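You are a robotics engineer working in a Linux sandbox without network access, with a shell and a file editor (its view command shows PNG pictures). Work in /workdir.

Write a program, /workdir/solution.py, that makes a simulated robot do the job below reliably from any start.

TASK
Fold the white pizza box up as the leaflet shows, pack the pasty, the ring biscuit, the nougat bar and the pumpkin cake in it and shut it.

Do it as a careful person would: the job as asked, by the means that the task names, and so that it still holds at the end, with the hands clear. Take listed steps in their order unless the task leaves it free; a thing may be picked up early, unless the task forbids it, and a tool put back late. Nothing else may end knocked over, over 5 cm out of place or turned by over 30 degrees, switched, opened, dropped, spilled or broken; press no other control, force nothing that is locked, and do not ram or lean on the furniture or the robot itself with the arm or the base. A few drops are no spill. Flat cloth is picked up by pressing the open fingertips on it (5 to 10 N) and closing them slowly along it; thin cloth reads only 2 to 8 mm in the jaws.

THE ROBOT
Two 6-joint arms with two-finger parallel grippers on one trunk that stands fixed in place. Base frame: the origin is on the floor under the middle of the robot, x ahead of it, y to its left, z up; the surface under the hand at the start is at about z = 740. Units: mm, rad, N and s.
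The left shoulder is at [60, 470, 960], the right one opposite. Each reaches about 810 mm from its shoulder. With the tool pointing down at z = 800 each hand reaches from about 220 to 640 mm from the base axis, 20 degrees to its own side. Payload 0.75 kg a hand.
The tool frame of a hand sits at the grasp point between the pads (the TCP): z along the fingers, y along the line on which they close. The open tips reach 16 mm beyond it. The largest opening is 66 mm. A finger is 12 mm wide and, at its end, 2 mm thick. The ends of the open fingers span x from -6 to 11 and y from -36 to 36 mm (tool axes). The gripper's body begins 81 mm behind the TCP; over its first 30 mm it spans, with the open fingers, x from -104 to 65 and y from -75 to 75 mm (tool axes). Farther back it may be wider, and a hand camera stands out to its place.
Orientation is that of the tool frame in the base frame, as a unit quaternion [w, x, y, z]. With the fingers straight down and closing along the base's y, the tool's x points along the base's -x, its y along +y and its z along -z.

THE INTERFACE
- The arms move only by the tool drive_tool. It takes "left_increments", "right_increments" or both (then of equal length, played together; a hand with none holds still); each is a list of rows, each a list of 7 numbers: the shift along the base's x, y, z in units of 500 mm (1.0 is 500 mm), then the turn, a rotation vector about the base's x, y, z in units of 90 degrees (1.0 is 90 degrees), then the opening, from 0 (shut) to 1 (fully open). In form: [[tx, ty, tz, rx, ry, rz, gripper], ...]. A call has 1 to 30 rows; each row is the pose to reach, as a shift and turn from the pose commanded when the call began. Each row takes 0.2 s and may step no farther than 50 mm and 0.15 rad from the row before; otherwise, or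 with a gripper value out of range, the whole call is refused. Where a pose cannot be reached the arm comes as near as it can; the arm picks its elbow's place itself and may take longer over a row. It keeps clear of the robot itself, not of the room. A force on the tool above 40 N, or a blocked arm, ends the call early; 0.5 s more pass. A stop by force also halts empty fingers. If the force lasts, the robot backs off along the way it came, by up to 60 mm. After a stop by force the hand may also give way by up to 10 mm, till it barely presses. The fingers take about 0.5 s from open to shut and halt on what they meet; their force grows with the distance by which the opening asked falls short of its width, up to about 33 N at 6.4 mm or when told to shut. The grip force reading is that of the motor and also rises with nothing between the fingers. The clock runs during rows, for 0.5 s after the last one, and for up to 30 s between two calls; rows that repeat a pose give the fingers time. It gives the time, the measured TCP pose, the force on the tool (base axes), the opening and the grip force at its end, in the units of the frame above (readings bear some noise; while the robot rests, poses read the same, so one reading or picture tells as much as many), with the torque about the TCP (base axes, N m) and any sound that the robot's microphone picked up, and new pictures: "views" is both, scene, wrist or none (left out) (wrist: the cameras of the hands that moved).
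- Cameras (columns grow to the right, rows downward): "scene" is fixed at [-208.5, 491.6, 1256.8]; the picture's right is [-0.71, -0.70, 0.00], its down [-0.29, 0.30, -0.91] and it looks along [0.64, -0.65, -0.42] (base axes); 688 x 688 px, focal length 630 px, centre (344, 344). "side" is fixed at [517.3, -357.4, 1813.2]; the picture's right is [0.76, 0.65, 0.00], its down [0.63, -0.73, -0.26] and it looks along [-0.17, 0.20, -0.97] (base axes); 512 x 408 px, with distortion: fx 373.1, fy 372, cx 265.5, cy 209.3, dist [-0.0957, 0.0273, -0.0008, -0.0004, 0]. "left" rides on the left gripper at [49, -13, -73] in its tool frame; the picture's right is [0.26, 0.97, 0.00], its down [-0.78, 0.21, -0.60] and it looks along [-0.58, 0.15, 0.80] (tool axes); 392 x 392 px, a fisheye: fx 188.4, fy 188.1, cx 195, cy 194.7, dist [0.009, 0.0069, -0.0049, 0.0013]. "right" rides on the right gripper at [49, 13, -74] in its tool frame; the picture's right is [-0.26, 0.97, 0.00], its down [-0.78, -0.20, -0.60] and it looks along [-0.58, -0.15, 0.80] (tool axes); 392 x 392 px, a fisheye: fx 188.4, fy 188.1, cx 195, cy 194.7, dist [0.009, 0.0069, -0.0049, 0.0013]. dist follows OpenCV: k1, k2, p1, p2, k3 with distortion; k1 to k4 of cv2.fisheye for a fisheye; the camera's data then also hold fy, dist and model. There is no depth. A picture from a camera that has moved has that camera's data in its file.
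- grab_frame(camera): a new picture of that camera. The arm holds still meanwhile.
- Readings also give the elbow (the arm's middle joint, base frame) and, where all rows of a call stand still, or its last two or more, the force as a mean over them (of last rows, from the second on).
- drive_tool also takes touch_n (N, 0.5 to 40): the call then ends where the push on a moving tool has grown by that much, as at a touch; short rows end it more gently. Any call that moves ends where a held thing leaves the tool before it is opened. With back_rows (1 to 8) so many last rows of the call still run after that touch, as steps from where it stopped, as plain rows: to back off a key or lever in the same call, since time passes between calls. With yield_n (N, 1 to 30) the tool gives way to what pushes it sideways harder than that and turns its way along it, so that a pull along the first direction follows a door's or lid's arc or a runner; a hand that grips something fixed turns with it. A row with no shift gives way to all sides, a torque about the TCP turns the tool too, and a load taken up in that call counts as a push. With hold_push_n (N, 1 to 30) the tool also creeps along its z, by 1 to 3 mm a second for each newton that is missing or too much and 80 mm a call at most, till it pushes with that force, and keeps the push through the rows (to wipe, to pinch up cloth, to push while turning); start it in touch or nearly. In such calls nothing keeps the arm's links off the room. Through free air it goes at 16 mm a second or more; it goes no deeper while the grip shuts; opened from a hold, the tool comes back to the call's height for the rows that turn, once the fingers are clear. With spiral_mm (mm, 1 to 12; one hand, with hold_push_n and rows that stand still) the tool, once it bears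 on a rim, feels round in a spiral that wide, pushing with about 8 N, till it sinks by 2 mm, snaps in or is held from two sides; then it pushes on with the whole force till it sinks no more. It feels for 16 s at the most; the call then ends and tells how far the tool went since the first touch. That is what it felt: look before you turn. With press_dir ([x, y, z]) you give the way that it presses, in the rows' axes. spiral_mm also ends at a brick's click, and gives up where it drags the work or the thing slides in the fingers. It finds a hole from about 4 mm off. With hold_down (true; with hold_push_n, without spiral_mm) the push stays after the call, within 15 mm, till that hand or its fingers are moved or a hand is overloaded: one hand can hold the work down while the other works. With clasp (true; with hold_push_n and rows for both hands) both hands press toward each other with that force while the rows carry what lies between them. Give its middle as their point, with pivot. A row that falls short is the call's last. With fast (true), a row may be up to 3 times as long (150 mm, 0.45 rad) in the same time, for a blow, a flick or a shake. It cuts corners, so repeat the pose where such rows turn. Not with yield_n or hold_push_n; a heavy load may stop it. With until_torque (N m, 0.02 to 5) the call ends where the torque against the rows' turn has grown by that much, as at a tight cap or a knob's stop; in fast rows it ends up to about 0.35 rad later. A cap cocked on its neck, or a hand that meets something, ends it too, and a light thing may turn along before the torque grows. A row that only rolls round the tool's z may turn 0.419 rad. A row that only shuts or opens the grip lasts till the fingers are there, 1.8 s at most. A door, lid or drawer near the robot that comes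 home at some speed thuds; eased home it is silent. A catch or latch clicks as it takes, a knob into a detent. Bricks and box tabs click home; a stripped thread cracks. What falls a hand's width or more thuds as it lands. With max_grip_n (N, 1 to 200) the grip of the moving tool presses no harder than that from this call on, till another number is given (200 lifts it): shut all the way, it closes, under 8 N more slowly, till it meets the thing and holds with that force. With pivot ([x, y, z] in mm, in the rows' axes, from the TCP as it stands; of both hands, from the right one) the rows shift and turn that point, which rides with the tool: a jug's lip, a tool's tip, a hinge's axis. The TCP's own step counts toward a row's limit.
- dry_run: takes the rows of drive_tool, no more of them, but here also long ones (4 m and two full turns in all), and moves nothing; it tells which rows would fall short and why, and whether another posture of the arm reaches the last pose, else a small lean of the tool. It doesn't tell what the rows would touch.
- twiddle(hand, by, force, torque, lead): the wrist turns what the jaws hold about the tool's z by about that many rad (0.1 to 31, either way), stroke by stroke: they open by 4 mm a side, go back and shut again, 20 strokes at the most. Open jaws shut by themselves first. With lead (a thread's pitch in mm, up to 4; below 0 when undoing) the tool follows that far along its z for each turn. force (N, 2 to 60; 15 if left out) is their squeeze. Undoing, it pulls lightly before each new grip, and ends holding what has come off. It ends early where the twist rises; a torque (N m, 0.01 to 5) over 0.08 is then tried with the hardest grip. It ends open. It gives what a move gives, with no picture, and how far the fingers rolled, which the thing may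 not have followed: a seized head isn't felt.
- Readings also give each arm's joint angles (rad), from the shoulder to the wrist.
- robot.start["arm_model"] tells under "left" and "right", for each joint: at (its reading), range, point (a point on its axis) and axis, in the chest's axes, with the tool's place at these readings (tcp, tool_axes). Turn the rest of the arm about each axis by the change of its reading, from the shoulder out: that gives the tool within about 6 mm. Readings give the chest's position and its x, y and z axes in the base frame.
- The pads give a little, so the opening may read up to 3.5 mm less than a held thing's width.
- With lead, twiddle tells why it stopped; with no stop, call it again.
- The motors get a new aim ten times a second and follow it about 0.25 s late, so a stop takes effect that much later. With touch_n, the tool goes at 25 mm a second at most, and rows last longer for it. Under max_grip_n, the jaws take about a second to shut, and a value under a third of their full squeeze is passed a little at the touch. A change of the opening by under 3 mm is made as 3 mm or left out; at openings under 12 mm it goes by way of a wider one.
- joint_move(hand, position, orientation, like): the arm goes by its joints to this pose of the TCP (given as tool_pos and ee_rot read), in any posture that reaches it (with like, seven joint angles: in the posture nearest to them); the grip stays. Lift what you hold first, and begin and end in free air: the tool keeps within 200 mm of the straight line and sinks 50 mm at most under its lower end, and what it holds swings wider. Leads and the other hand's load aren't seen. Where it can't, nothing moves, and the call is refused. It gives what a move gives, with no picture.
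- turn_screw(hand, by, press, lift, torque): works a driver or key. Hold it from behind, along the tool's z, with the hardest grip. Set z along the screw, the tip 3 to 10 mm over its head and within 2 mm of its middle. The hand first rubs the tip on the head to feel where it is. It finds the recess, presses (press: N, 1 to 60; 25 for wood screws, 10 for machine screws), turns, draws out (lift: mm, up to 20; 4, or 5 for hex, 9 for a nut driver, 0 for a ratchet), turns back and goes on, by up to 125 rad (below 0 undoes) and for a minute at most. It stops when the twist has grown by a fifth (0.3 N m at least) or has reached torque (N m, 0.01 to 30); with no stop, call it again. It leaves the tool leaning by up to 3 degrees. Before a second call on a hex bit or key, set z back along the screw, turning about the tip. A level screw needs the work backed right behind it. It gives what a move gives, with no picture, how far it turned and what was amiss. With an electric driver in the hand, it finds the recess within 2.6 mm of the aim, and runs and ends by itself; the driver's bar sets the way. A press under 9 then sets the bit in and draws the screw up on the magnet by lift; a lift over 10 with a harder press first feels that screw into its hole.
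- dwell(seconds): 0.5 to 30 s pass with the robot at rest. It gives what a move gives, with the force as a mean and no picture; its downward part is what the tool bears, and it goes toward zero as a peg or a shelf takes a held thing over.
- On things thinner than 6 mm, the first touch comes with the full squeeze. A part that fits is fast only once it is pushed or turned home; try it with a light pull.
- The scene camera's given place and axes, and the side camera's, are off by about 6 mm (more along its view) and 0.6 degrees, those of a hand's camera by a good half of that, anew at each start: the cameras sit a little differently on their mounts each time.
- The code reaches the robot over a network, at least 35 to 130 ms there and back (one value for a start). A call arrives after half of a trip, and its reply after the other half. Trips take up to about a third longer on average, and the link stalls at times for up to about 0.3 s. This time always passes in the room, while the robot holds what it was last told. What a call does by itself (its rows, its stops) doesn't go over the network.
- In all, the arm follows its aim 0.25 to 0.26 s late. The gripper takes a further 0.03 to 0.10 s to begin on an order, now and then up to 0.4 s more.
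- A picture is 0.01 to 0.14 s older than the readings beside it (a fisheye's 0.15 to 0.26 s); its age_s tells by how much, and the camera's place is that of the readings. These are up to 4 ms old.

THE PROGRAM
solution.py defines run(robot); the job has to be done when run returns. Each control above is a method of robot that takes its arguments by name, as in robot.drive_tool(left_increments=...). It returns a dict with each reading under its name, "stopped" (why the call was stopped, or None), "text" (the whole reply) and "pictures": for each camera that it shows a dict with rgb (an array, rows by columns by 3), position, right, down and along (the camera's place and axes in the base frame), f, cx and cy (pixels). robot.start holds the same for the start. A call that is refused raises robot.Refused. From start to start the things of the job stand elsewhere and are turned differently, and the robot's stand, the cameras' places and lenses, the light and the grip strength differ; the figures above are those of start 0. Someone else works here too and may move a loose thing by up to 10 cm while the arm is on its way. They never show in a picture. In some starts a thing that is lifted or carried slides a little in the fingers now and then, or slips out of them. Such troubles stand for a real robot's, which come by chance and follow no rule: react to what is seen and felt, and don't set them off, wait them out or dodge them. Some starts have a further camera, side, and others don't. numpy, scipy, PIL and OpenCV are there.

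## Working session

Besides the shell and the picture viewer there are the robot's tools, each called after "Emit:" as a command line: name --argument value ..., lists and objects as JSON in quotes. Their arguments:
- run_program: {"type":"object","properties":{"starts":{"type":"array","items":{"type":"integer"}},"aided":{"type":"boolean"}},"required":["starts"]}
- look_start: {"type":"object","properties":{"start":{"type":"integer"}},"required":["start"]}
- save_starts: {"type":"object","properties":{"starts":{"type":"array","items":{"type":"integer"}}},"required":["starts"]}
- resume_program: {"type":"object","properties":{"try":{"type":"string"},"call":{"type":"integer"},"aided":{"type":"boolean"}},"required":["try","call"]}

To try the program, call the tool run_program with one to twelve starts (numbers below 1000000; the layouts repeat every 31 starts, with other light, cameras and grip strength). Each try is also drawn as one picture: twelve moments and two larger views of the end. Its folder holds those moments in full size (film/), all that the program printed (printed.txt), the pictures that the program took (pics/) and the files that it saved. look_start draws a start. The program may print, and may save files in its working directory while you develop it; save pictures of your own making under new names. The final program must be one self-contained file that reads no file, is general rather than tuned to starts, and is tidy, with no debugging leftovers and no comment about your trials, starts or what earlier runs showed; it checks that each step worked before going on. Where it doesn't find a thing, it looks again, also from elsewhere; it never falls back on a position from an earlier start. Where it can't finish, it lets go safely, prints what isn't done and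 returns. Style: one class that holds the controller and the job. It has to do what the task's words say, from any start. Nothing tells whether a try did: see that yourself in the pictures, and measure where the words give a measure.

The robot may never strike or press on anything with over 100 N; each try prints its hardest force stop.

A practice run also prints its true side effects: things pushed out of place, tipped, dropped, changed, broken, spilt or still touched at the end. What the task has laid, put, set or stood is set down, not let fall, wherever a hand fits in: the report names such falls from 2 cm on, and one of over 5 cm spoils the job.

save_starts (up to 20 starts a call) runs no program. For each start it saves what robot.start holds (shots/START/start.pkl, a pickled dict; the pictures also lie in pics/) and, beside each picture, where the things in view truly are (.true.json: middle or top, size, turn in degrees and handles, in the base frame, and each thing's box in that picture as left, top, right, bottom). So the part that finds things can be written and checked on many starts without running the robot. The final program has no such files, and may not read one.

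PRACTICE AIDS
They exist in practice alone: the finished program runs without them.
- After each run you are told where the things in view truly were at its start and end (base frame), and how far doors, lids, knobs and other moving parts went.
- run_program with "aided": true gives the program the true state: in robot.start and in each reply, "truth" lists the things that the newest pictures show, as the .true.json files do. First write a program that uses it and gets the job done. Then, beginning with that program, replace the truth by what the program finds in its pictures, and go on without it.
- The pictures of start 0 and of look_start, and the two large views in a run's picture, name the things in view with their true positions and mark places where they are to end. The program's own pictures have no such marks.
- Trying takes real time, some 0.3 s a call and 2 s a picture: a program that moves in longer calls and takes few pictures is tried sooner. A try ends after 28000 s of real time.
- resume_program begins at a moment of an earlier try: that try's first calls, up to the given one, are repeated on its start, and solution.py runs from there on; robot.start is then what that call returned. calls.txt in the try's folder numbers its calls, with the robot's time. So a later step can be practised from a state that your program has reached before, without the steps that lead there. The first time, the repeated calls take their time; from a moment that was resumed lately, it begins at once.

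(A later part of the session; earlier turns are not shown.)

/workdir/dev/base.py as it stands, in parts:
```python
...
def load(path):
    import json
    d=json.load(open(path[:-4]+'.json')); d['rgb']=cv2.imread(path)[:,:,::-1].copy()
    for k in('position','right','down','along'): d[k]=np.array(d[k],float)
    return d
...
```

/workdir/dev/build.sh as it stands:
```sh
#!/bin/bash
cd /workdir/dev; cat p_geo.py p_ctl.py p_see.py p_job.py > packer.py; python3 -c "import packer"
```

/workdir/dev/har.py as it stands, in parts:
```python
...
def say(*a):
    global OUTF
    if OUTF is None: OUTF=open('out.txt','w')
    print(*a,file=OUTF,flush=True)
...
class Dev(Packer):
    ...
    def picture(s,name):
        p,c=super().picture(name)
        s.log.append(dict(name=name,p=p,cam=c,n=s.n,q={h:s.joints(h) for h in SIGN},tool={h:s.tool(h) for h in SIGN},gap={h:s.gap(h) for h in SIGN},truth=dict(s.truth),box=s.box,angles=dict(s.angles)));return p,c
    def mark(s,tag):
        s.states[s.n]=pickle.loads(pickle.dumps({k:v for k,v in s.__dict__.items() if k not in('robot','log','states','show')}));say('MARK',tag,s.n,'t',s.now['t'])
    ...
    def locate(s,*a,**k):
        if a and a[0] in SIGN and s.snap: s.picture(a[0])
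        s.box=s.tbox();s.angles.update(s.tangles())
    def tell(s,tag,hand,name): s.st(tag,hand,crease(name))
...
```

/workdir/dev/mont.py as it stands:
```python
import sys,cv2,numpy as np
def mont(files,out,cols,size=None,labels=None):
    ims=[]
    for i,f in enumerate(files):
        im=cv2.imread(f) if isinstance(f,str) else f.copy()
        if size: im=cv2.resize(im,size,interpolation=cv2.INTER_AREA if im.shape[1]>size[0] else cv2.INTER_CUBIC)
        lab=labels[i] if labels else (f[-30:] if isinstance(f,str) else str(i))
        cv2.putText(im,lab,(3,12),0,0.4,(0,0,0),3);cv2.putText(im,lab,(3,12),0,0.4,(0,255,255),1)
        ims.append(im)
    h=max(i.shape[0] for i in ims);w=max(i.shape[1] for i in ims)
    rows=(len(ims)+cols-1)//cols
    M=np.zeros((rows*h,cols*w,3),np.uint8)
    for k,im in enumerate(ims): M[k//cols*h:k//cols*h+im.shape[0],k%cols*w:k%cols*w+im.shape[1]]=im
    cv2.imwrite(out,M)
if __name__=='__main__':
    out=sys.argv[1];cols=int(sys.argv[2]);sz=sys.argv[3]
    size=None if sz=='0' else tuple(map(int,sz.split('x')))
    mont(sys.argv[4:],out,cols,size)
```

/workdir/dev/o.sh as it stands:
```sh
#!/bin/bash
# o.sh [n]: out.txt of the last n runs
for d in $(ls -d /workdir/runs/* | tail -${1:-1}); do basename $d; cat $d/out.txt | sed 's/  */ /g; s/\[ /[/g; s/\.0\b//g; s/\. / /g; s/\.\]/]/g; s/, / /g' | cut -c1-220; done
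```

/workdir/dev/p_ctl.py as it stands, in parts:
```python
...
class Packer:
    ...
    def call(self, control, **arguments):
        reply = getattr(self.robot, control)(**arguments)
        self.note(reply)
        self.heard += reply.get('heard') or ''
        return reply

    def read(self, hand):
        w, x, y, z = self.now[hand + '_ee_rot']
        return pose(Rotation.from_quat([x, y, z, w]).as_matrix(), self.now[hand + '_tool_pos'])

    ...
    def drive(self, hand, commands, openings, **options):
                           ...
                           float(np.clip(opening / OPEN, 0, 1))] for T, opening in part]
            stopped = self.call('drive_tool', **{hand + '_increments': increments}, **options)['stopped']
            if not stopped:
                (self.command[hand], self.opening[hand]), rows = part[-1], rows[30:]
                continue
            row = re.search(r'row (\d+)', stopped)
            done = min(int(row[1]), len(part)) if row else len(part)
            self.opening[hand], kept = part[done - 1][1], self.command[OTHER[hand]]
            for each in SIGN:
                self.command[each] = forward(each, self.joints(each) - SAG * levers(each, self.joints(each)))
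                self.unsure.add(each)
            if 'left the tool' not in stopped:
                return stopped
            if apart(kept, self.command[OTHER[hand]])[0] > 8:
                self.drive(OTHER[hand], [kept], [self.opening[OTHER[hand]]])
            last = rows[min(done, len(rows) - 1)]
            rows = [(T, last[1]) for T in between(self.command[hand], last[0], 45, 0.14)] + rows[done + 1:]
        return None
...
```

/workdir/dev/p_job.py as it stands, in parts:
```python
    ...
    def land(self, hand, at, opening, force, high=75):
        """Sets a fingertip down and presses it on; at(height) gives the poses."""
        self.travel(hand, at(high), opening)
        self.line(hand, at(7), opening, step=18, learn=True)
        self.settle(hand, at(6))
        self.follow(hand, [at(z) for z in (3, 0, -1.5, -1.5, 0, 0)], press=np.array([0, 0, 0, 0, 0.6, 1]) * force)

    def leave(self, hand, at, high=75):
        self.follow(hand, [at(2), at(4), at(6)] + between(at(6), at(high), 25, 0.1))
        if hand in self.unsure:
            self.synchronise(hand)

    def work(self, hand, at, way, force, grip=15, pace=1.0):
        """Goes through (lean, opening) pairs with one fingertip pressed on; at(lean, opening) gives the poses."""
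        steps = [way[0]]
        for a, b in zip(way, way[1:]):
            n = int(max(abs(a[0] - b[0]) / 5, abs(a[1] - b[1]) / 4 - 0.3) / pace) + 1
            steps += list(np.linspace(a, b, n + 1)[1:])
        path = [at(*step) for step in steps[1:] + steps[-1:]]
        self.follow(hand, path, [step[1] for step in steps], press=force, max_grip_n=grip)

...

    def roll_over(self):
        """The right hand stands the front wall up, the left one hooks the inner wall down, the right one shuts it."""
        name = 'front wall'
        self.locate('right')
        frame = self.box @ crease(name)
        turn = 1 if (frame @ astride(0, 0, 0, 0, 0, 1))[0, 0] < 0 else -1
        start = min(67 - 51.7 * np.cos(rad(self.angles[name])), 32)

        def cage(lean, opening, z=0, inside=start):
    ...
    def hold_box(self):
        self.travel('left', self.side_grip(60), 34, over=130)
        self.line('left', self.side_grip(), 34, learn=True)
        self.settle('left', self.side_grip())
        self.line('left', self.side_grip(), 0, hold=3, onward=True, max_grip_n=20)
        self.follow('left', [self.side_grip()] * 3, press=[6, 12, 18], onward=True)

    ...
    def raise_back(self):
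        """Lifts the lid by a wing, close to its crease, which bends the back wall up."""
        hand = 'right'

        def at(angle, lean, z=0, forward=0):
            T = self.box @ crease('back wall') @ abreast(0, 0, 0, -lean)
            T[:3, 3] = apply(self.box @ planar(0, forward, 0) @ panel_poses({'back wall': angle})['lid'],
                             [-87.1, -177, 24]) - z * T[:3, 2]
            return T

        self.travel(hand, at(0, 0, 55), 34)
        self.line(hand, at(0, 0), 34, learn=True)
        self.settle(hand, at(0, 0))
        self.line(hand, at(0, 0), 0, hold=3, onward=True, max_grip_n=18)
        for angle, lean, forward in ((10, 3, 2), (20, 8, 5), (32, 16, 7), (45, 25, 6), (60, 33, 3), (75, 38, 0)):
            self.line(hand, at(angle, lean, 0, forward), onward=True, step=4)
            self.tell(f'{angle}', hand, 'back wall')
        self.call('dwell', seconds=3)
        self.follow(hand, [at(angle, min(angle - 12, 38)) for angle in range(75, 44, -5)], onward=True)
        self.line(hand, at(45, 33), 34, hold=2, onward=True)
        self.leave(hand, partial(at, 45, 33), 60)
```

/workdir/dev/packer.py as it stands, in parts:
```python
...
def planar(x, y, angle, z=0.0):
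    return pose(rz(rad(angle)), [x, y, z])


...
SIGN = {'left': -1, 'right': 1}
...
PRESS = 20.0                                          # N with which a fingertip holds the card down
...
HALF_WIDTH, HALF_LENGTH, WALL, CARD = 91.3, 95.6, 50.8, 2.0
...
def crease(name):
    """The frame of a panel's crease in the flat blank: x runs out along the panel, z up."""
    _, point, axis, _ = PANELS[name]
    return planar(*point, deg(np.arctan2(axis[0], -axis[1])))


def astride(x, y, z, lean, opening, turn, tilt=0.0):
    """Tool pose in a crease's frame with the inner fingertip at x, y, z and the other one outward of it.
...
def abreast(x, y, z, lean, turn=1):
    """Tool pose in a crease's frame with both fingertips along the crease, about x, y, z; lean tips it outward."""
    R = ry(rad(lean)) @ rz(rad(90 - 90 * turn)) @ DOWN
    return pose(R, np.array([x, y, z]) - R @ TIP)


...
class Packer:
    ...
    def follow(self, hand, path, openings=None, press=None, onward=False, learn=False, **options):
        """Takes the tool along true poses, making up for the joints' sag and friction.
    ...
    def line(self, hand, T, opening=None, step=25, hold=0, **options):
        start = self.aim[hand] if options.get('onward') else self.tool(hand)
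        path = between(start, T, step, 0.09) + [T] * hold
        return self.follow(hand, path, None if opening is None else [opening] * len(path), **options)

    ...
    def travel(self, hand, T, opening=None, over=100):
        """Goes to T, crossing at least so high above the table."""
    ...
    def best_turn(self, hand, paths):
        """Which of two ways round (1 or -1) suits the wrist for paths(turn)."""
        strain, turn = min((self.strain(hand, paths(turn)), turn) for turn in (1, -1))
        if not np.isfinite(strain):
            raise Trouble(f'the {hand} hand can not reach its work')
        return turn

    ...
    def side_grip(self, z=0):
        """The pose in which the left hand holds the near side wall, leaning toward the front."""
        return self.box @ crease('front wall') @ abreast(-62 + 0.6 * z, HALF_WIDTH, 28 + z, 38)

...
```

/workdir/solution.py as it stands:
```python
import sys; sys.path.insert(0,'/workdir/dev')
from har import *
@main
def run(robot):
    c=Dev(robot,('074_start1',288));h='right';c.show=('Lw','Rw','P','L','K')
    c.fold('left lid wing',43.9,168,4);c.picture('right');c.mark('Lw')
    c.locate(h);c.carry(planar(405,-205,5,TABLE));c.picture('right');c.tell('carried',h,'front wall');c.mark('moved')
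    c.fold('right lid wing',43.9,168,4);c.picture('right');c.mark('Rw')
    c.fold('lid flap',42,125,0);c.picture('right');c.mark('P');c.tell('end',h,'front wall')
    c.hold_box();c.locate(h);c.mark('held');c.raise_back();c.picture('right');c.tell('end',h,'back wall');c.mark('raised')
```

Emit:
resume_program --try "074_start1" --call 288 --aided true

```text
start 1: the program ran to its end; ended at 887 s after 149 calls; force stops 0; side effects: bake box right side is still touched; bake box roll is still touched; picture: runs/081_start1/film.png
truly, at the start (base frame, mm): white pizza box middle [369.0, -197.0, 741.0], turned 172.0 degrees; pasty middle [497.0, 80.0, 754.0], turned -160.0 degrees; white pizza box inside top [369.0, -199.0, 742.0], turned 172.0 degrees; ring biscuit middle [487.0, 157.0, 753.0], turned -164.0 degrees; nougat bar middle [452.0, 218.0, 753.0], turned -167.0 degrees; pumpkin cake middle [446.0, 276.0, 754.0], turned -162.0 degrees; white pizza box front wall middle [385.0, -77.0, 741.0], turned to -0.0 degrees (shut 90.0, open 0.0); white pizza box wall top middle [389.0, -49.0, 741.0], turned to -0.0 degrees (shut 90.0, open 0.0); white pizza box right front ear middle [270.0, -61.0, 741.0], turned to -0.0 degrees (shut 90.0, open 0.0); white pizza box inner wall middle [393.0, -22.0, 741.0], turned to 0.0 degrees (shut 90.0, open 0.0); baking sheet middle [470.0, 175.0, 744.0], turned -164.0 degrees; white pizza box right side middle [253.0, -181.0, 741.0], turned to 0.0 degrees (shut 90.0, open 0.0); white pizza box left front ear middle [501.0, -92.0, 741.0], turned to -0.0 degrees (shut 90.0, open 0.0); white pizza box left side middle [484.0, -213.0, 741.0], turned to 0.0 degrees (shut 90.0, open 0.0); white pizza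 box back wall middle [352.0, -317.0, 741.0], turned to -0.0 degrees (shut 90.0, open 0.0); white pizza box right back ear middle [237.0, -301.0, 741.0], turned to 0.0 degrees (shut 90.0, open 0.0)
truly, at the end (base frame, mm): white pizza box middle [398.0, -199.0, 741.0], turned -176.0 degrees; pasty middle [497.0, 80.0, 754.0], turned -160.0 degrees; white pizza box inside top [398.0, -200.0, 742.0], turned -176.0 degrees; ring biscuit middle [487.0, 157.0, 753.0], turned -164.0 degrees; nougat bar middle [452.0, 218.0, 753.0], turned -167.0 degrees; pumpkin cake middle [446.0, 276.0, 754.0], turned -162.0 degrees; white pizza box right side middle [307.0, -205.0, 767.0], turned to 88.8 degrees (shut 90.0, open 0.0); white pizza box right back ear middle [340.0, -301.0, 767.0], turned to 79.2 degrees (shut 90.0, open 0.0); white pizza box inner wall middle [392.0, -109.0, 768.0], turned to 98.0 degrees (shut 90.0, open 0.0); white pizza box right lid wing middle [325.0, -413.0, 829.0], turned to 89.7 degrees (shut 90.0, open 0.0); white pizza box front wall middle [392.0, -103.0, 767.0], turned to 89.5 degrees (shut 90.0, open 0.0); white pizza box wall top middle [392.0, -106.0, 792.0], turned to 81.1 degrees (shut 90.0, open 0.0); white pizza box back wall middle [406.0, -318.0, 749.0], turned to 17.9 degrees (shut 90.0, open 0.0); white pizza box lid middle [413.0, -416.0, 811.0], turned to 18.2 degrees (shut 90.0, open 0.0); white pizza box left back ear middle [469.0, -292.0, 767.0], turned to 80.1 degrees (shut 90.0, open 0.0); white pizza box left side middle [490.0, -192.0, 767.0], turned to 88.8 degrees (shut 90.0, open 0.0)
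truly, parts that move: white pizza box front wall turns from 90 (shut) to 0 (open) degrees: -0 at the start, -0 to 89.5 on the way, 89.5 at the end; white pizza box wall top turns from 90 (shut) to 0 (open) degrees: -0 at the start, -0 to 86.8 on the way, 81.1 at the end; white pizza box right front ear turns from 90 (shut) to 0 (open) degrees: -0 at the start, -0 to 89.6 on the way, 89.6 at the end; white pizza box inner wall turns from 90 (shut) to 0 (open) degrees: 0 at the start, 0 to 98.5 on the way, 98 at the end; white pizza box right side turns from 90 (shut) to 0 (open) degrees: 0 at the start, 0 to 89.1 on the way, 88.8 at the end; white pizza box left front ear turns from 90 (shut) to 0 (open) degrees: -0 at the start, -0 to 89.6 on the way, 89.6 at the end; white pizza box left side turns from 90 (shut) to 0 (open) degrees: 0 at the start, 0 to 89 on the way, 88.8 at the end; white pizza box back wall turns from 90 (shut) to 0 (open) degrees: -0 at the start, -0.4 to 56.8 on the way, 17.9 at the end
```

```bash
cd /workdir; dev/o.sh | grep -v '^close\|^roll 12'
```

```text
081_start1
down 18.1 rest 0 [-19.3 -1.1 2.8] [46.2 -1.4 0.6] g 65.6 0.1 F [8 1 12] K-0 L0 Lw0 Rw0 P0 box [401.2 -150.9] -18
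roll 48 53.4 [-19.5 -0.7 3.2] [10.9 -0.5 36.5] g 45.1 0 F [2 4 18] K-0 L0 Lw6 Rw0 P0 box [402.1 -151.8] -18
down 18.3 rest 6 [-18.3 -1 3 ] [46.6 -0.9 0.7] g 65 0.6 F [1 1 11] K-0 L0 Lw6 Rw0 P0 box [399 -152.7] -18
STOP 309 stopped in row 16 (right hand): the held thing left the tool; the commanded pose is now the measured one
roll 48 51.4 [-4.4 -1.4 3.2] [25.8 -0.2 36.6] g 45.1 0.1 F [8 -0 18] K-0 L0 Lw33 Rw0 P0 box [395.1 -150.2] -20
down 25.2 rest 33 [-25.3 -0.9 2.5] [39.6 -0.8 0.4] g 65 0 F [10 1 13] K-0 L0 Lw33 Rw0 P0 box [391 -150.2] -20
roll 48 38.3 [-25.7 -0.4 3.3] [-3.6 -0.1 27.2] g 32.6 0 F [-0 4 18] K-0 L0 Lw114 Rw0 P0 box [391 -150.3] -20
down 38.6 rest 58 [-38.8 -0.6 2.8] [26.2 -0.6 0.8] g 65 0.2 F [8 1 14] K-0 L0 Lw58 Rw0 P0 box [390.1 -151.1] -19
swept 15.9 [-39.2 0.1 3 ] [-23.6 0.2 9.5] g 17 0.1 F [0 1 13] K-0 L0 Lw163 Rw0 P0 box [390 -151.2] -20
MARK Lw 333 t 681.8
carried [-18.4 -0.4 78 ] [17.4 -0.3 78.2] g 35.8 0.1 F [3 2 -2] K-0 L0? Lw95? Rw0? P0? box [405 -206] 5
MARK moved 341 t 698
down 18.1 rest 0 [-18.4 0.3 3 ] [47.2 -0 0.4] g 65.6 0 F [1 2 6] K-0 L0 Lw95 Rw0 P0 box [404.9 -206.4] 5
roll 48 52.7 [-18.7 0.4 3.7] [11.4 0.3 36.9] g 44.8 0.1 F [-0 -1 20] K-0 L0 Lw95 Rw5 P0 box [402.9 -206.7] 5
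down 18.3 rest 5 [-18.4 -0.2 2.7] [46.2 -0.2 0.2] g 64.6 0 F [5 0 9] K-0 L0 Lw95 Rw5 P0 box [403.1 -206.7] 5
roll 48 50.8 [-16 -0.3 3.6] [15.9 -0.2 39.9] g 48.3 2.7 F [-4 -1 21] K-0 L0 Lw95 Rw70 P0 box [402.2 -206.7] 5
down 25.5 rest 34 [-26.9 -0.7 2.7] [37.6 -0.5 0.2] g 64.6 0 F [4 -2 6] K-0 L0 Lw95 Rw34 P0 box [402.3 -206.5] 5
roll 48 37.8 [-26.4 -0.5 3.7] [-4.9 -0.4 27.4] g 32 0 F [-0 1 20] K-0 L0 Lw95 Rw114 P0 box [401.2 -206.5] 5
down 38 rest 57 [-37.8 0.3 2.8] [28 0.3 0.3] g 65.9 0.8 F [9 2 10] K-0 L0 Lw95 Rw57 P0 box [401.8 -206.5] 5
swept 15.7 [-36.7 -0 3.3] [-22.2 0 9.4] g 15.7 0.1 F [3 0 18] K-0 L0 Lw95 Rw162 P0 box [401.1 -206.8] 5
MARK Rw 383 t 780.7
down 20 rest 0 [-20.2 -0.8 3 ] [45.4 -0.9 0.9] g 65.6 0 F [5 -2 8] K-0 L0 Lw95 Rw95 P0 box [401.1 -206.9] 5
roll 48 52 [-19 -0.1 3.9] [11.6 0.2 37.9] g 45.8 0.2 F [-2 1 19] K-0 L0 Lw95 Rw95 P5 box [400.9 -207.1] 4
down 20.2 rest 5 [-19.7 -0.2 2.9] [46.2 -0.2 0.8] g 65.9 0 F [9 -2 14] K-0 L0 Lw95 Rw95 P5 box [401.2 -206.2] 5
roll 48 49.6 [-20.2 0.4 3.7] [12.5 0.1 40.2] g 49 1.1 F [1 -0 22] K-0 L0 Lw95 Rw95 P76 box [400.9 -206.3] 4
down 28.1 rest 36 [-28.2 -0.2 3.1] [36.7 0.4 0.9] g 65 0.1 F [11 -1 11] K-0 L-0 Lw95 Rw95 P36 box [400.9 -206.1] 4
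swept 24.1 [-28 0.6 3.9] [-10.3 0.8 18 ] g 22.7 0 F [-2 0 22] K-0 L0 Lw95 Rw95 P125 box [400.1 -206.1] 4
MARK P 413 t 840.1
end [-462.3 -2.2 76.5] [-396.7 -1.8 77.4] g 65.6 0 F [1 -1 -1] K-0 L0 Lw95 Rw95 P66 box [400.1 -206.1] 4
MARK held 420 t 853.2
10 [76.8 -86 20.5] [76.8 -87.6 20.5] g 1.6 18.4 F [2 -4 -4] K11 L-7 Lw95? Rw90 P66 box [400 -205.1] 4
20 [70.2 -86 31.3] [70.2 -87.6 31.3] g 1.6 16.1 F [4 -5 -6] K14 L9 Lw95? Rw90 P66 box [399.8 -205.2] 4
32 [61.1 -87.6 46 ] [61.2 -86 46 ] g 1.6 16.2 F [-2 -9 -5] K16 L23 Lw95? Rw90 P66 box [399.5 -204.7] 4
45 [50.4 -87.5 57.4] [50.4 -85.9 57.4] g 1.6 15.8 F [0 -8 -4] K17 L38 Lw95? Rw90 P66 box [399.8 -203.9] 4
60 [37.7 -87.5 67.9] [37.7 -85.9 67.9] g 1.6 15.7 F [-1 -13 -4] K21 L51 Lw95? Rw90 P58 box [400 -203.1] 4
75 [15.8 -85.8 70.9] [15.8 -87.4 70.9] g 1.6 15.6 F [-0 -2 -3] K55 L30 Lw95 Rw90 P58? box [399 -198.6] 4
end [22.8 -68 111.2] [22.9 -101.6 111 ] g 33.6 0 F [-0 -1 -1] K18 L18 Lw95? Rw90 P52? box [398.2 -198.6] 4
MARK raised 437 t 887
```

```bash
cd /workdir
python3 - <<'E'
import pickle,glob,sys
sys.path.insert(0,'dev')
for d in sorted(glob.glob('runs/0[5-8]*_start1/states.pkl')):
    if int(d[5:8]) not in(56,60,61,63,64,65,66,67,68,69,70,71,72,73,74): continue
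    S=pickle.load(open(d,'rb'))
    print(d[5:8],[(n,[round(s['truth'].get('white pizza box '+k,{}).get('now',-9)) for k in('left back ear','right back ear')]) for n,s in S.items()])
E
for r in 056 061 065 066 067 068 071; do grep -h "fold\|nudge\|Dev(" runs/${r}_start1/solution.py | cut -c1-200; echo; done
```

```text
056 [(135, [80, 75]), (138, [80, 75])]
060 [(176, [80, 75]), (194, [80, 75])]
061 [(194, [80, 75]), (221, [80, 75])]
063 [(55, [0, 0]), (98, [-24, 0]), (144, [-24, -33])]
064 [(152, [-24, -33]), (226, [92, 86]), (276, [92, 86]), (293, [92, 86]), (310, [92, 86])]
065 []
066 []
067 []
068 [(238, [80, 75]), (240, [80, 75]), (246, [80, 75])]
069 [(252, [80, 75]), (254, [80, 75]), (256, [79, 75])]
070 []
071 [(232, [80, 75]), (243, [80, 75]), (246, [80, 75]), (255, [79, 75])]
072 [(266, [79, 74])]
073 [(270, [79, 74]), (280, [79, 74])]
074 [(288, [79, 74]), (335, [79, 74]), (343, [79, 74]), (380, [79, 74]), (419, [79, 74])]

    c=Dev(robot,('060_start1',176));h='right';c.show=('F','A','B','Lf','Rf','Ls','Rs')
    c.nudge('left side');c.nudge('right side');c.mark('nudged')
    c.fold('front wall',51.7,86,3);c.mark('F2');c.tell('end',h,'front wall')

    c=Dev(robot,('064_start1',152));h='right';c.show=('Lf','Rf','Lb','Rb','Ls','Rs')
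    for n in('left front ear','right front ear','left back ear','right back ear'): c.fold_ear(n);c.tell('ear',h,'front wall');c.picture('right')
    c.fold('wall top',55.1,155,5);c.mark('F1');c.picture('right')
    c.nudge('left side');c.nudge('right side');c.tell('end',h,'front wall');c.mark('nudged')
    c.fold('front wall',51.7,86,3);c.mark('F2');c.tell('end',h,'front wall');c.picture('right')

    c=Dev(robot,('064_start1',152));h='right';c.show=('Lf','Ls','F')
    c.fold_ear('left front ear')

    c=Dev(robot,('064_start1',152));h='right';c.show=('Lf','Rf','Lb','Rb','Ls','Rs')
    for n in('right back ear','left back ear','right front ear','left front ear'): c.fold_ear(n);c.tell('ear',h,'front wall');c.picture('right')
    c.fold('wall top',55.1,155,5);c.mark('F1');c.picture('right')
    c.fold('front wall',51.7,86,3);c.mark('F2');c.tell('end',h,'front wall');c.picture('right')
    c.nudge('left side');c.nudge('right side');c.tell('end',h,'front wall');c.mark('nudged')

    c=Dev(robot,('062_start1',231));h='right';l='left';c.show=('F','A','B','Lf','Rf','Ls','Rs');name='front wall';KF=crease(name)

    c=Dev(robot,('061_start1',221));c.show=('F','A','B','Lf','Rf','Ls','Rs')
```

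```bash
cd /workdir; cat > solution.py <<'E'
import sys; sys.path.insert(0,'/workdir/dev')
from har import *
@main
def run(robot):
    c=Dev(robot,('081_start1',437));h='right';c.show=('P','L','K','Rw','Lw','Rb','Lb');c.locate()
    F=c.box@crease('back wall');FF=c.box@crease('front wall')
    way=[(235,100),(215,102),(195,110),(175,120),(155,131),(135,143),(115,152),(90,160),(65,163),(40,160),(20,150),(5,135),(0,110),(-2,90),(-4,74)]
    turn=c.best_turn(h,lambda t:[F@astride(x,0,z,-45,66,t) for x,z in way]);say(turn)
    R=lambda x,z,l=-45:F@astride(x,0,z,l,66,turn)
    c.travel(h,R(260,190),66,over=230);c.line(h,R(*way[0]))
    c.follow(h,[R(*w) for w in way[1:12]],onward=True);c.picture('right');c.tell('up',h,'back wall')
    c.follow(h,[R(*w) for w in way[12:]+[(-10,72),(-15,72)]],onward=True);c.tell('low',h,'back wall');c.mark('low')
    c.follow('left',[c.side_grip()]*3,press=[12,6,0],onward=True)
    c.line('left',c.side_grip(),34,hold=2,onward=True)
    c.follow('left',[c.side_grip(z) for z in(10,25,40)]+[FF@abreast(x,y,z,40) for x,y,z in((-10,85,72),(20,70,74),(30,35,70),(30,0,66))])
    c.locate();F=c.box@crease('back wall');FF=c.box@crease('front wall')
    c.line('left',FF@abreast(12,0,40,45),60);c.line('left',FF@abreast(5,0,38,45),60);c.picture('left');c.tell('left off',h,'back wall');c.mark('left off')
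    for x in(-20,-27,-35,-43):
        if c.line(h,R(x,72),step=3,onward=True,hold=1): break
        c.tell(f'{x}',h,'back wall')
        if abs(c.now['right_force'][1])>14: break
    c.picture('left');c.mark('24')
E
```

```text
(no output)
```

Emit:
resume_program --try "081_start1" --call 437 --aided true

```text
start 1: the program ran to its end; ended at 920 s after 17 calls; force stops 1, the hardest at 40 N; side effects: bake box lid is still touched; picture: runs/082_start1/film.png
truly, at the start (base frame, mm): white pizza box middle [369.0, -197.0, 741.0], turned 172.0 degrees; pasty middle [497.0, 80.0, 754.0], turned -160.0 degrees; white pizza box inside top [369.0, -199.0, 742.0], turned 172.0 degrees; ring biscuit middle [487.0, 157.0, 753.0], turned -164.0 degrees; nougat bar middle [452.0, 218.0, 753.0], turned -167.0 degrees; pumpkin cake middle [446.0, 276.0, 754.0], turned -162.0 degrees; white pizza box front wall middle [385.0, -77.0, 741.0], turned to -0.0 degrees (shut 90.0, open 0.0); white pizza box wall top middle [389.0, -49.0, 741.0], turned to -0.0 degrees (shut 90.0, open 0.0); white pizza box right front ear middle [270.0, -61.0, 741.0], turned to -0.0 degrees (shut 90.0, open 0.0); white pizza box inner wall middle [393.0, -22.0, 741.0], turned to 0.0 degrees (shut 90.0, open 0.0); baking sheet middle [470.0, 175.0, 744.0], turned -164.0 degrees; white pizza box right side middle [253.0, -181.0, 741.0], turned to 0.0 degrees (shut 90.0, open 0.0); white pizza box left front ear middle [501.0, -92.0, 741.0], turned to -0.0 degrees (shut 90.0, open 0.0); white pizza box left side middle [484.0, -213.0, 741.0], turned to 0.0 degrees (shut 90.0, open 0.0); white pizza box back wall middle [352.0, -317.0, 741.0], turned to -0.0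 degrees (shut 90.0, open 0.0); white pizza box right back ear middle [237.0, -301.0, 741.0], turned to 0.0 degrees (shut 90.0, open 0.0)
truly, at the end (base frame, mm): white pizza box middle [389.0, -83.0, 741.0], turned -176.0 degrees; pasty middle [496.0, 83.0, 754.0], turned -161.0 degrees; white pizza box inside top [389.0, -84.0, 742.0], turned -176.0 degrees; ring biscuit middle [488.0, 161.0, 753.0], turned -165.0 degrees; nougat bar middle [452.0, 221.0, 753.0], turned -168.0 degrees; pumpkin cake middle [447.0, 280.0, 754.0], turned -163.0 degrees; white pizza box wall top middle [382.0, 10.0, 792.0], turned to 88.5 degrees (shut 90.0, open 0.0); white pizza box inner wall middle [383.0, 7.0, 767.0], turned to 90.6 degrees (shut 90.0, open 0.0); white pizza box front wall middle [382.0, 13.0, 767.0], turned to 89.4 degrees (shut 90.0, open 0.0); white pizza box back wall middle [397.0, -193.0, 762.0], turned to 53.7 degrees (shut 90.0, open 0.0); white pizza box left back ear middle [459.0, -172.0, 767.0], turned to 87.0 degrees (shut 90.0, open 0.0); white pizza box lid middle [395.0, -165.0, 862.0], turned to 64.8 degrees (shut 90.0, open 0.0); white pizza box right back ear middle [332.0, -181.0, 767.0], turned to 87.0 degrees (shut 90.0, open 0.0); white pizza box right side middle [298.0, -89.0, 767.0], turned to 89.1 degrees (shut 90.0, open 0.0); white pizza box left side middle [480.0, -77.0, 767.0], turned to 89.1 degrees (shut 90.0, open 0.0); white pizza box left lid wing middle [479.0, -139.0, 856.0], turned to 94.6 degrees (shut 90.0, open 0.0)
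truly, parts that move: white pizza box front wall turns from 90 (shut) to 0 (open) degrees: -0 at the start, -0 to 90.5 on the way, 89.4 at the end; white pizza box wall top turns from 90 (shut) to 0 (open) degrees: -0 at the start, -0 to 88.5 on the way, 88.5 at the end; white pizza box right front ear turns from 90 (shut) to 0 (open) degrees: -0 at the start, -0 to 90.8 on the way, 89.6 at the end; white pizza box inner wall turns from 90 (shut) to 0 (open) degrees: 0 at the start, 0 to 98.5 on the way, 90.6 at the end; white pizza box right side turns from 90 (shut) to 0 (open) degrees: 0 at the start, 0 to 89.1 on the way, 89.1 at the end; white pizza box left front ear turns from 90 (shut) to 0 (open) degrees: -0 at the start, -0 to 90.8 on the way, 89.6 at the end; white pizza box left side turns from 90 (shut) to 0 (open) degrees: 0 at the start, 0 to 89.1 on the way, 89.1 at the end; white pizza box back wall turns from 90 (shut) to 0 (open) degrees: -0 at the start, -0.1 to 56.8 on the way, 53.7 at the end
```

```bash
cd /workdir; dev/o.sh
```

```text
082_start1
1
up [6.3 -1.4 136.1] [52.7 -1.3 89.7] g 65.6 0 F [1 -0 0] Lb80? Rb79? K38 L70 Lw95 Rw89 P52 box [398.3 -198.4] 4
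STOP 443 stopped in row 7 (right hand): the force on the tool passed its limit at 40 N (the readings are from after the stop); the commanded pose is now the measured one
low [8.8 4.3 95.2] [54 2.3 47.7] g 65.6 0.1 F [1 -1 -0] Lb97 Rb98 K46 L70 Lw95 Rw89? P52? box [401.1 -191.1] 7
MARK low 443 t 901.8
left off [83.6 1.5 95.1] [128.8 -0.4 47.6] g 65.6 0 F [-0 0 -0] Lb84? Rb84? K24 L42 Lw95 Rw89 P52 box [394 -117] 7
MARK left off 449 t 909.4
-20 [33.6 -3.1 69.2] [80.2 -3.6 23.1] g 65.6 0 F [-2 -2 0] Lb86 Rb86 K42 L58 Lw95? Rw89? P52? box [391 -87.9] 6
-27 [27 0.2 70 ] [73.5 0.8 23.8] g 65.6 0.1 F [1 -2 -0] Lb86 Rb86 K47 L59 Lw95? Rw89? P52? box [390 -87.1] 5
-35 [19.3 3 69.6] [65.9 4.2 23.4] g 65.6 0.1 F [-2 -2 0] Lb87 Rb87 K51 L64 Lw95? Rw89? P52? box [388.8 -86.7] 4
-43 [15.8 2.6 70 ] [62.6 3.8 23.6] g 65.9 0.4 F [-0 -3 3] Lb87 Rb87 K54 L65 Lw95? Rw89? P52? box [389 -82.9] 4
MARK 24 454 t 920.4
```

```bash
cd /workdir
python3 - <<'E'
s=open('dev/p_job.py').read()
s=s.replace('''    def roll_over(self):''','''    def press_ear(self, name, tilt):
        """Bends a back ear on toward its side wall, so that it springs back no farther than square."""
        hand, su = 'right', 1 if 'left' in name else -1
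        way = np.array([(0, 30, 0), (30, 22, 0), (70, 24, 0), (72, 45, 0), (68, 64, 0), (66, 64, tilt)])
        self.locate(hand)

        def at(swing, opening, tip, z=0, turn=None):
            frame = planar(su * 37.3, -132.8, 90 - su * (90 - swing))
            return self.box @ frame @ astride(0, 0, CARD + z + 0.08 * tip, 3.5, opening, turn or chosen, -su * tip)

        chosen = self.best_turn(hand, lambda turn: [at(*step, turn=turn) for step in way])
        self.land(hand, partial(at, *way[0]), way[0][1], PRESS)
        for leg in zip(way, way[1:]):
            self.work(hand, at, leg, PRESS, grip=20, pace=0.8)
            self.tell(f'{leg[1]}', hand, 'back wall')
        self.call('dwell', seconds=4)
        self.work(hand, at, [way[-1], way[-2], (60, 12, 0)], PRESS, grip=20)
        self.leave(hand, partial(at, 60, 12, 0))

    def roll_over(self):''')
s=s.replace("n = int(max(abs(a[0] - b[0]) / 5, abs(a[1] - b[1]) / 4 - 0.3) / pace) + 1","n = int(np.abs(np.subtract(a, b)).max() / 4.5 / pace) + 1")
open('dev/p_job.py','w').write(s)
s=open('dev/p_ctl.py').read()
s=s.replace("""            for each in SIGN:
                self.command[each]""","""            for each in SIGN if 'left the tool' in stopped else [hand]:
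                self.command[each]""")
open('dev/p_ctl.py','w').write(s)
E
dev/build.sh
cat > solution.py <<'E'
import sys; sys.path.insert(0,'/workdir/dev')
from har import *
@main
def run(robot):
    c=Dev(robot,('081_start1',413));h='right';c.show=('Lb','Rb','Ls','Rs','Lw','Rw')
    c.press_ear('left back ear',12);c.picture('right');c.tell('end',h,'back wall')
    c.press_ear('right back ear',20);c.picture('right');c.tell('end',h,'back wall');c.mark('ears')
E
```

```text
(no output)
```

Emit:
resume_program --try "081_start1" --call 413 --aided true

```text
start 1: the program ran to its end; ended at 903 s after 26 calls; force stops 0; side effects: none; picture: runs/083_start1/film.png
truly, at the start (base frame, mm): white pizza box middle [369.0, -197.0, 741.0], turned 172.0 degrees; pasty middle [497.0, 80.0, 754.0], turned -160.0 degrees; white pizza box inside top [369.0, -199.0, 742.0], turned 172.0 degrees; ring biscuit middle [487.0, 157.0, 753.0], turned -164.0 degrees; nougat bar middle [452.0, 218.0, 753.0], turned -167.0 degrees; pumpkin cake middle [446.0, 276.0, 754.0], turned -162.0 degrees; white pizza box front wall middle [385.0, -77.0, 741.0], turned to -0.0 degrees (shut 90.0, open 0.0); white pizza box wall top middle [389.0, -49.0, 741.0], turned to -0.0 degrees (shut 90.0, open 0.0); white pizza box right front ear middle [270.0, -61.0, 741.0], turned to -0.0 degrees (shut 90.0, open 0.0); white pizza box inner wall middle [393.0, -22.0, 741.0], turned to 0.0 degrees (shut 90.0, open 0.0); baking sheet middle [470.0, 175.0, 744.0], turned -164.0 degrees; white pizza box right side middle [253.0, -181.0, 741.0], turned to 0.0 degrees (shut 90.0, open 0.0); white pizza box left front ear middle [501.0, -92.0, 741.0], turned to -0.0 degrees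 (shut 90.0, open 0.0); white pizza box left side middle [484.0, -213.0, 741.0], turned to 0.0 degrees (shut 90.0, open 0.0); white pizza box back wall middle [352.0, -317.0, 741.0], turned to -0.0 degrees (shut 90.0, open 0.0); white pizza box right back ear middle [237.0, -301.0, 741.0], turned to 0.0 degrees (shut 90.0, open 0.0)
truly, at the end (base frame, mm): white pizza box middle [393.0, -191.0, 741.0], turned -176.0 degrees; pasty middle [497.0, 80.0, 754.0], turned -160.0 degrees; white pizza box inside top [394.0, -193.0, 742.0], turned -176.0 degrees; ring biscuit middle [487.0, 157.0, 753.0], turned -164.0 degrees; nougat bar middle [452.0, 218.0, 753.0], turned -167.0 degrees; pumpkin cake middle [446.0, 276.0, 754.0], turned -162.0 degrees; white pizza box right back ear middle [335.0, -282.0, 767.0], turned to 101.3 degrees (shut 90.0, open 0.0); white pizza box back wall middle [401.0, -312.0, 741.0], turned to -0.0 degrees (shut 90.0, open 0.0); white pizza box left back ear middle [464.0, -274.0, 767.0], turned to 101.4 degrees (shut 90.0, open 0.0); white pizza box right lid wing middle [324.0, -437.0, 761.0], turned to 94.8 degrees (shut 90.0, open 0.0); white pizza box lid middle [409.0, -428.0, 741.0], turned to 0.0 degrees (shut 90.0, open 0.0); white pizza box right side middle [302.0, -197.0, 767.0], turned to 89.0 degrees (shut 90.0, open 0.0); white pizza box left lid wing middle [495.0, -426.0, 761.0], turned to 94.7 degrees (shut 90.0, open 0.0); white pizza box left side middle [485.0, -185.0, 767.0], turned to 89.0 degrees (shut 90.0, open 0.0); white pizza box lid flap middle [415.0, -528.0, 761.0], turned to 66.0 degrees (shut 90.0, open 0.0); white pizza box wall top middle [387.0, -98.0, 792.0], turned to 86.8 degrees (shut 90.0, open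 0.0)
truly, parts that move: white pizza box front wall turns from 90 (shut) to 0 (open) degrees: -0 at the start, -0 to 89.5 on the way, 89.5 at the end; white pizza box wall top turns from 90 (shut) to 0 (open) degrees: -0 at the start, -0 to 86.8 on the way, 86.8 at the end; white pizza box right front ear turns from 90 (shut) to 0 (open) degrees: -0 at the start, -0 to 89.6 on the way, 89.6 at the end; white pizza box inner wall turns from 90 (shut) to 0 (open) degrees: 0 at the start, 0 to 93.9 on the way, 92.4 at the end; white pizza box right side turns from 90 (shut) to 0 (open) degrees: 0 at the start, 0 to 89 on the way, 89 at the end; white pizza box left front ear turns from 90 (shut) to 0 (open) degrees: -0 at the start, -0 to 89.6 on the way, 89.6 at the end; white pizza box left side turns from 90 (shut) to 0 (open) degrees: 0 at the start, 0 to 89 on the way, 89 at the end; white pizza box back wall turns from 90 (shut) to 0 (open) degrees: -0 at the start, -0.1 to -0 on the way, -0 at the end
```

```bash
cd /workdir; dev/o.sh
```

```text
083_start1
[30 22 0] [26 55.5 4.1] [36.3 37.5 2.7] g 20.8 0 F [5 3 16] Ls89 Rs89 Lb79 Rb74 Lw95 Rw95 box [399.9 -206.1] 4
[70 24 0] [12.7 45.3 4.2] [34.3 37.3 2.7] g 23 0.1 F [-1 0 22] Ls89 Rs89 Lb94 Rb74 Lw95 Rw95 box [399.8 -206.6] 4
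[72 45 0] [-7.4 51 5.6] [34.8 37 2.8] g 44.5 0.1 F [-3 -1 23] Ls89 Rs89 Lb135 Rb74 Lw95 Rw95 box [398.2 -208.2] 5
[68 64 0] [-24.2 59.6 6.1] [34.9 36.9 2.8] g 63.4 0.1 F [-0 -0 21] Ls89 Rs89 Lb169 Rb74 Lw95 Rw95 box [398.2 -209 ] 5
[66 64 12] [-24.4 53.9 8.6] [36.4 36.2 4.3] g 63.4 0.1 F [-12 -1 23] Ls89 Rs89 Lb172 Rb74 Lw95 Rw95 box [413.7 -198.4] -2
end [28.6 45.9 78.4] [39.4 41.3 77.7] g 11.8 0.1 F [4 1 -1] Ls89 Rs89 Lb102 Rb74 Lw95 Rw95 box [414.5 -199.1] -2
[30 22 0] [26.5 -53.6 4.1] [36.9 -34.9 2.8] g 21.4 0.2 F [-0 -1 21] Ls89 Rs89 Lb102 Rb88 Lw95 Rw95 box [414 -198.9] -2
[70 24 0] [15.8 -42.5 4.2] [39.1 -33.6 2.8] g 25 0.5 F [9 1 17] Ls89 Rs89 Lb102 Rb91 Lw95 Rw95 box [414 -198.9] -2
[72 45 0] [-3.5 -48.9 5.7] [39.2 -33.8 2.9] g 45.4 0 F [2 -1 20] Ls89 Rs89 Lb102 Rb122 Lw95 Rw95 box [414 -199.1] -2
[68 64 0] [-20.3 -58.7 6.4] [39 -34 2.8] g 64.3 0 F [4 -1 16] Ls89 Rs89 Lb102 Rb159 Lw95 Rw95 box [414 -199.1] -2
[66 64 20] [-18.7 -51.6 9.8] [41.6 -32.5 5.3] g 63.4 0.2 F [6 1 15] Ls89 Rs89 Lb102 Rb172 Lw95 Rw95 box [397.1 -192.5] 3
end [30.8 -34.7 77.6] [42.2 -29.6 76.9] g 12.5 0 F [2 0 -2] Ls89 Rs89 Lb101 Rb101 Lw95 Rw95 box [393.4 -191.1] 4
MARK ears 439 t 903.4
```

```bash
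cd /workdir
python3 - <<'E'
s=open('dev/p_job.py').read()
s=s.replace("[-87.1, -177, 24]","[-87.1, -192, 26]")
s=s.replace("((10, 3, 2), (20, 8, 5), (32, 16, 7), (45, 25, 6), (60, 33, 3), (75, 38, 0))","((10, 3, 0), (20, 8, 0), (32, 16, 0), (45, 25, 0), (60, 33, 0), (75, 40, 0), (85, 46, 0))")
s=s.replace("for angle in range(75, 44, -5)]","for angle in range(85, 49, -5)]").replace("min(angle - 12, 38)","min(angle - 12, 46)").replace("at(45, 33)","at(50, 38)").replace("at, 45, 33","at, 50, 38")
s=s.replace("press=[6, 12, 18], onward=True)","press=[4, 8, 12], onward=True)")
open('dev/p_job.py','w').write(s)
E
dev/build.sh
cat > solution.py <<'E'
import sys; sys.path.insert(0,'/workdir/dev')
from har import *
@main
def run(robot):
    c=Dev(robot,('083_start1',439));h='right';c.show=('P','L','K','Rw','Lw');c.locate()
    c.hold_box();c.locate(h);c.mark('held');c.raise_back();c.picture('right');c.tell('end',h,'back wall');c.mark('raised')
    c.locate();F=c.box@crease('back wall');FF=c.box@crease('front wall')
    way=[(215,115),(195,118),(175,124),(155,133),(135,143),(115,152),(95,160),(75,166),(62,135),(48,100),(34,72),(24,72),(14,72),(6,72),(0,72),(-5,72),(-10,72)]
    turn=c.best_turn(h,lambda t:[F@astride(x,0,z,-45,66,t) for x,z in way]);say(turn)
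    R=lambda x,z,l=-45:F@astride(x,0,z,l,66,turn)
    c.travel(h,R(240,210),66,over=270);c.line(h,R(*way[0]))
    for part in(way[1:8],way[8:11],way[11:15],way[15:]):
        if c.follow(h,[R(*w) for w in part],onward=True): return
        c.picture('right');c.tell('up',h,'back wall')
    c.mark('low')
    c.follow('left',[c.side_grip()]*3,press=[8,4,0],onward=True)
    c.line('left',c.side_grip(),34,hold=2,onward=True)
    c.follow('left',[c.side_grip(z) for z in(10,25,45)]+[FF@abreast(x,y,z,40) for x,y,z in((-10,85,80),(20,70,80),(30,35,72),(30,0,66))])
    c.locate();F=c.box@crease('back wall');FF=c.box@crease('front wall')
    c.line('left',FF@abreast(12,0,40,45),60);c.line('left',FF@abreast(5,0,38,45),60);c.picture('left');c.tell('left off',h,'back wall');c.mark('left off')
    for x in(-20,-27,-35,-43):
        if c.line(h,R(x,72),step=3,onward=True,hold=1): break
        c.tell(f'{x}',h,'back wall')
        if abs(c.now['right_force'][1])>14: break
    c.picture('left');c.mark('24')
E
```

```text
(no output)
```

Emit:
resume_program --try "083_start1" --call 439 --aided true

```text
start 1: the program ran to its end; ended at 991 s after 46 calls; force stops 0; side effects: bake box lid is still touched; picture: runs/084_start1/film.png
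truly, at the start (base frame, mm): white pizza box middle [369.0, -197.0, 741.0], turned 172.0 degrees; pasty middle [497.0, 80.0, 754.0], turned -160.0 degrees; white pizza box inside top [369.0, -199.0, 742.0], turned 172.0 degrees; ring biscuit middle [487.0, 157.0, 753.0], turned -164.0 degrees; nougat bar middle [452.0, 218.0, 753.0], turned -167.0 degrees; pumpkin cake middle [446.0, 276.0, 754.0], turned -162.0 degrees; white pizza box front wall middle [385.0, -77.0, 741.0], turned to -0.0 degrees (shut 90.0, open 0.0); white pizza box wall top middle [389.0, -49.0, 741.0], turned to -0.0 degrees (shut 90.0, open 0.0); white pizza box right front ear middle [270.0, -61.0, 741.0], turned to -0.0 degrees (shut 90.0, open 0.0); white pizza box inner wall middle [393.0, -22.0, 741.0], turned to 0.0 degrees (shut 90.0, open 0.0); baking sheet middle [470.0, 175.0, 744.0], turned -164.0 degrees; white pizza box right side middle [253.0, -181.0, 741.0], turned to 0.0 degrees (shut 90.0, open 0.0); white pizza box left front ear middle [501.0, -92.0, 741.0], turned to -0.0 degrees (shut 90.0, open 0.0); white pizza box left side middle [484.0, -213.0, 741.0], turned to 0.0 degrees (shut 90.0, open 0.0); white pizza box back wall middle [352.0, -317.0, 741.0], turned to -0.0 degrees (shut 90.0, open 0.0); white pizza box right back ear middle [237.0, -301.0, 741.0], turned to 0.0 degrees (shut 90.0, open 0.0)
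truly, at the end (base frame, mm): white pizza box middle [376.0, -58.0, 741.0], turned 179.0 degrees; pasty middle [496.0, 101.0, 754.0], turned -163.0 degrees; white pizza box inside top [376.0, -59.0, 743.0], turned 179.0 degrees; ring biscuit middle [490.0, 179.0, 753.0], turned -167.0 degrees; nougat bar middle [457.0, 240.0, 753.0], turned -170.0 degrees; pumpkin cake middle [453.0, 299.0, 754.0], turned -165.0 degrees; white pizza box wall top middle [379.0, 35.0, 792.0], turned to 89.8 degrees (shut 90.0, open 0.0); white pizza box inner wall middle [379.0, 32.0, 767.0], turned to 89.4 degrees (shut 90.0, open 0.0); white pizza box front wall middle [379.0, 38.0, 767.0], turned to 89.4 degrees (shut 90.0, open 0.0); white pizza box back wall middle [374.0, -153.0, 767.0], turned to 90.8 degrees (shut 90.0, open 0.0); white pizza box left back ear middle [439.0, -146.0, 767.0], turned to 103.1 degrees (shut 90.0, open 0.0); white pizza box lid middle [374.0, -144.0, 883.0], turned to 4.6 degrees (shut 90.0, open 0.0); white pizza box right back ear middle [310.0, -143.0, 767.0], turned to 103.1 degrees (shut 90.0, open 0.0); white pizza box left side middle [468.0, -60.0, 767.0], turned to 89.2 degrees (shut 90.0, open 0.0); white pizza box right side middle [285.0, -56.0, 767.0], turned to 89.2 degrees (shut 90.0, open 0.0); white pizza box left lid wing middle [460.0, -126.0, 885.0], turned to 94.6 degrees (shut 90.0, open 0.0)
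truly, parts that move: white pizza box front wall turns from 90 (shut) to 0 (open) degrees: -0 at the start, -0 to 89.6 on the way, 89.4 at the end; white pizza box wall top turns from 90 (shut) to 0 (open) degrees: -0 at the start, -0 to 89.8 on the way, 89.8 at the end; white pizza box right front ear turns from 90 (shut) to 0 (open) degrees: -0 at the start, -0 to 89.6 on the way, 89.6 at the end; white pizza box inner wall turns from 90 (shut) to 0 (open) degrees: 0 at the start, 0 to 92.4 on the way, 89.4 at the end; white pizza box right side turns from 90 (shut) to 0 (open) degrees: 0 at the start, 0 to 89.2 on the way, 89.2 at the end; white pizza box left front ear turns from 90 (shut) to 0 (open) degrees: -0 at the start, -0 to -0 on the way, -0 at the end; white pizza box left side turns from 90 (shut) to 0 (open) degrees: 0 at the start, 0 to 89.2 on the way, 89.2 at the end; white pizza box back wall turns from 90 (shut) to 0 (open) degrees: -0 at the start, -0.3 to 91 on the way, 90.8 at the end
```

```bash
cd /workdir; dev/o.sh
```

```text
084_start1
MARK held 445 t 914.8
10 [91.5 -85.3 25.1] [91.5 -86.9 25.1] g 1.6 16.3 F [3 -3 -4] K12 L-5 Lw95? Rw90 P66 box [393.3 -191.4] 3
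20 [85.1 -86 40.3] [85.1 -87.6 40.3] g 1.6 16.6 F [-0 -6 -3] K21 L-2 Lw95? Rw90 P66 box [393.3 -191.4] 3
32 [74.4 -86 56.5] [74.4 -87.6 56.5] g 1.6 16.7 F [-1 -6 -0] K32 L-1 Lw95? Rw90 P66 box [393 -191.3] 4
45 [59.4 -87.8 72.2] [59.4 -86.2 72.2] g 1.6 16.8 F [-3 -7 0] K45 L-1 Lw95? Rw90 P66 box [393 -191.3] 4
60 [38.7 -87.3 84 ] [38.7 -85.7 83.9] g 1.6 16.7 F [-2 -6 5] K58 L2 Lw95? Rw91 P66 box [393 -190.6] 4
75 [12.9 -87.2 89.7] [13 -85.6 89.7] g 1.6 16.6 F [-2 -5 6] K74 L4 Lw95? Rw91 P64 box [393 -190.6] 4
85 [-3.5 -87.2 90.7] [-3.5 -85.6 90.7] g 1.6 16.5 F [-3 -3 6] K86 L0 Lw95? Rw90 P56 box [393 -190.3] 4
end [13.2 -70.6 122.8] [13.3 -104.2 123.1] g 33.6 0.1 F [0 -0 -1] K26 L-2 Lw95? Rw90 P55? box [393 -190.6] 4
MARK raised 462 t 951.2
1
up [74.4 1.5 165.1] [120.7 1.7 118.6] g 65.6 0 F [2 -0 -2] K64 L4 Lw95 Rw90 P66 box [393 -190.6] 4
up [34.3 1.1 73 ] [80.8 1.4 26.7] g 65.6 0.1 F [-2 -1 2] K65 L4 Lw95 Rw90 P66? box [393 -190.6] 4
up [0.7 0.8 72.7] [47 1.1 26.2] g 65.6 0.2 F [1 -1 -2] K90 L3 Lw95 Rw90 P66? box [393 -190.6] 4
up [-4.8 0.9 71.9] [41.3 0.5 25.7] g 65.3 0 F [2 -4 0] K91 L13 Lw95 Rw90 P66? box [393.8 -189.7] 4
MARK low 473 t 968.4
left off [97.7 14.3 72.7] [143.8 16.4 26.1] g 65.6 0 F [1 -2 -0] K51 L1 Lw95 Rw90 P66 box [381 -83.8] 1
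MARK left off 479 t 976.8
-20 [-1.9 13.9 71.6] [44.4 16.9 25.6] g 65.3 0 F [-2 -2 1] K91 L8 Lw95 Rw90? P66? box [381 -83.2] 1
-27 [-4.7 15.9 71.4] [41.5 18.5 25.3] g 65.3 0.1 F [-2 -5 1] K91 L14 Lw95 Rw90? P66? box [381 -81.4] 1
-35 [-0.4 20.1 71.3] [45.5 24.4 25.1] g 65.3 0 F [-0 -3 1] K91 L4 Lw95 Rw90? P66? box [378 -66.2] -1
-43 [-0.3 20.7 71.7] [45.8 25.6 25.3] g 65.6 0.1 F [-2 -2 -1] K91 L5 Lw95 Rw90? P66? box [376.4 -57.8] -1
MARK 24 485 t 990.7
```

```bash
cd /workdir
ls runs/084_start1/pics | grep png | tail -3; python3 dev/mont.py dev/m2.png 3 0 $(ls runs/084_start1/film/* | tail -1) $(ls runs/084_start1/pics/*left.png | tail -2); tail -12 runs/084_start1/calls.txt | cut -c1-150
```

```text
540_right.png
546_left.png
553_left.png
474 969.6 s drive_tool
475 971.1 s drive_tool
476 973.8 s drive_tool
477 975.6 s drive_tool
478 976.8 s drive_tool
479 976.8 s grab_frame
480 983.4 s drive_tool
481 985.4 s drive_tool
482 987.1 s drive_tool
483 988.9 s drive_tool
484 990.7 s drive_tool
485 990.7 s grab_frame
```

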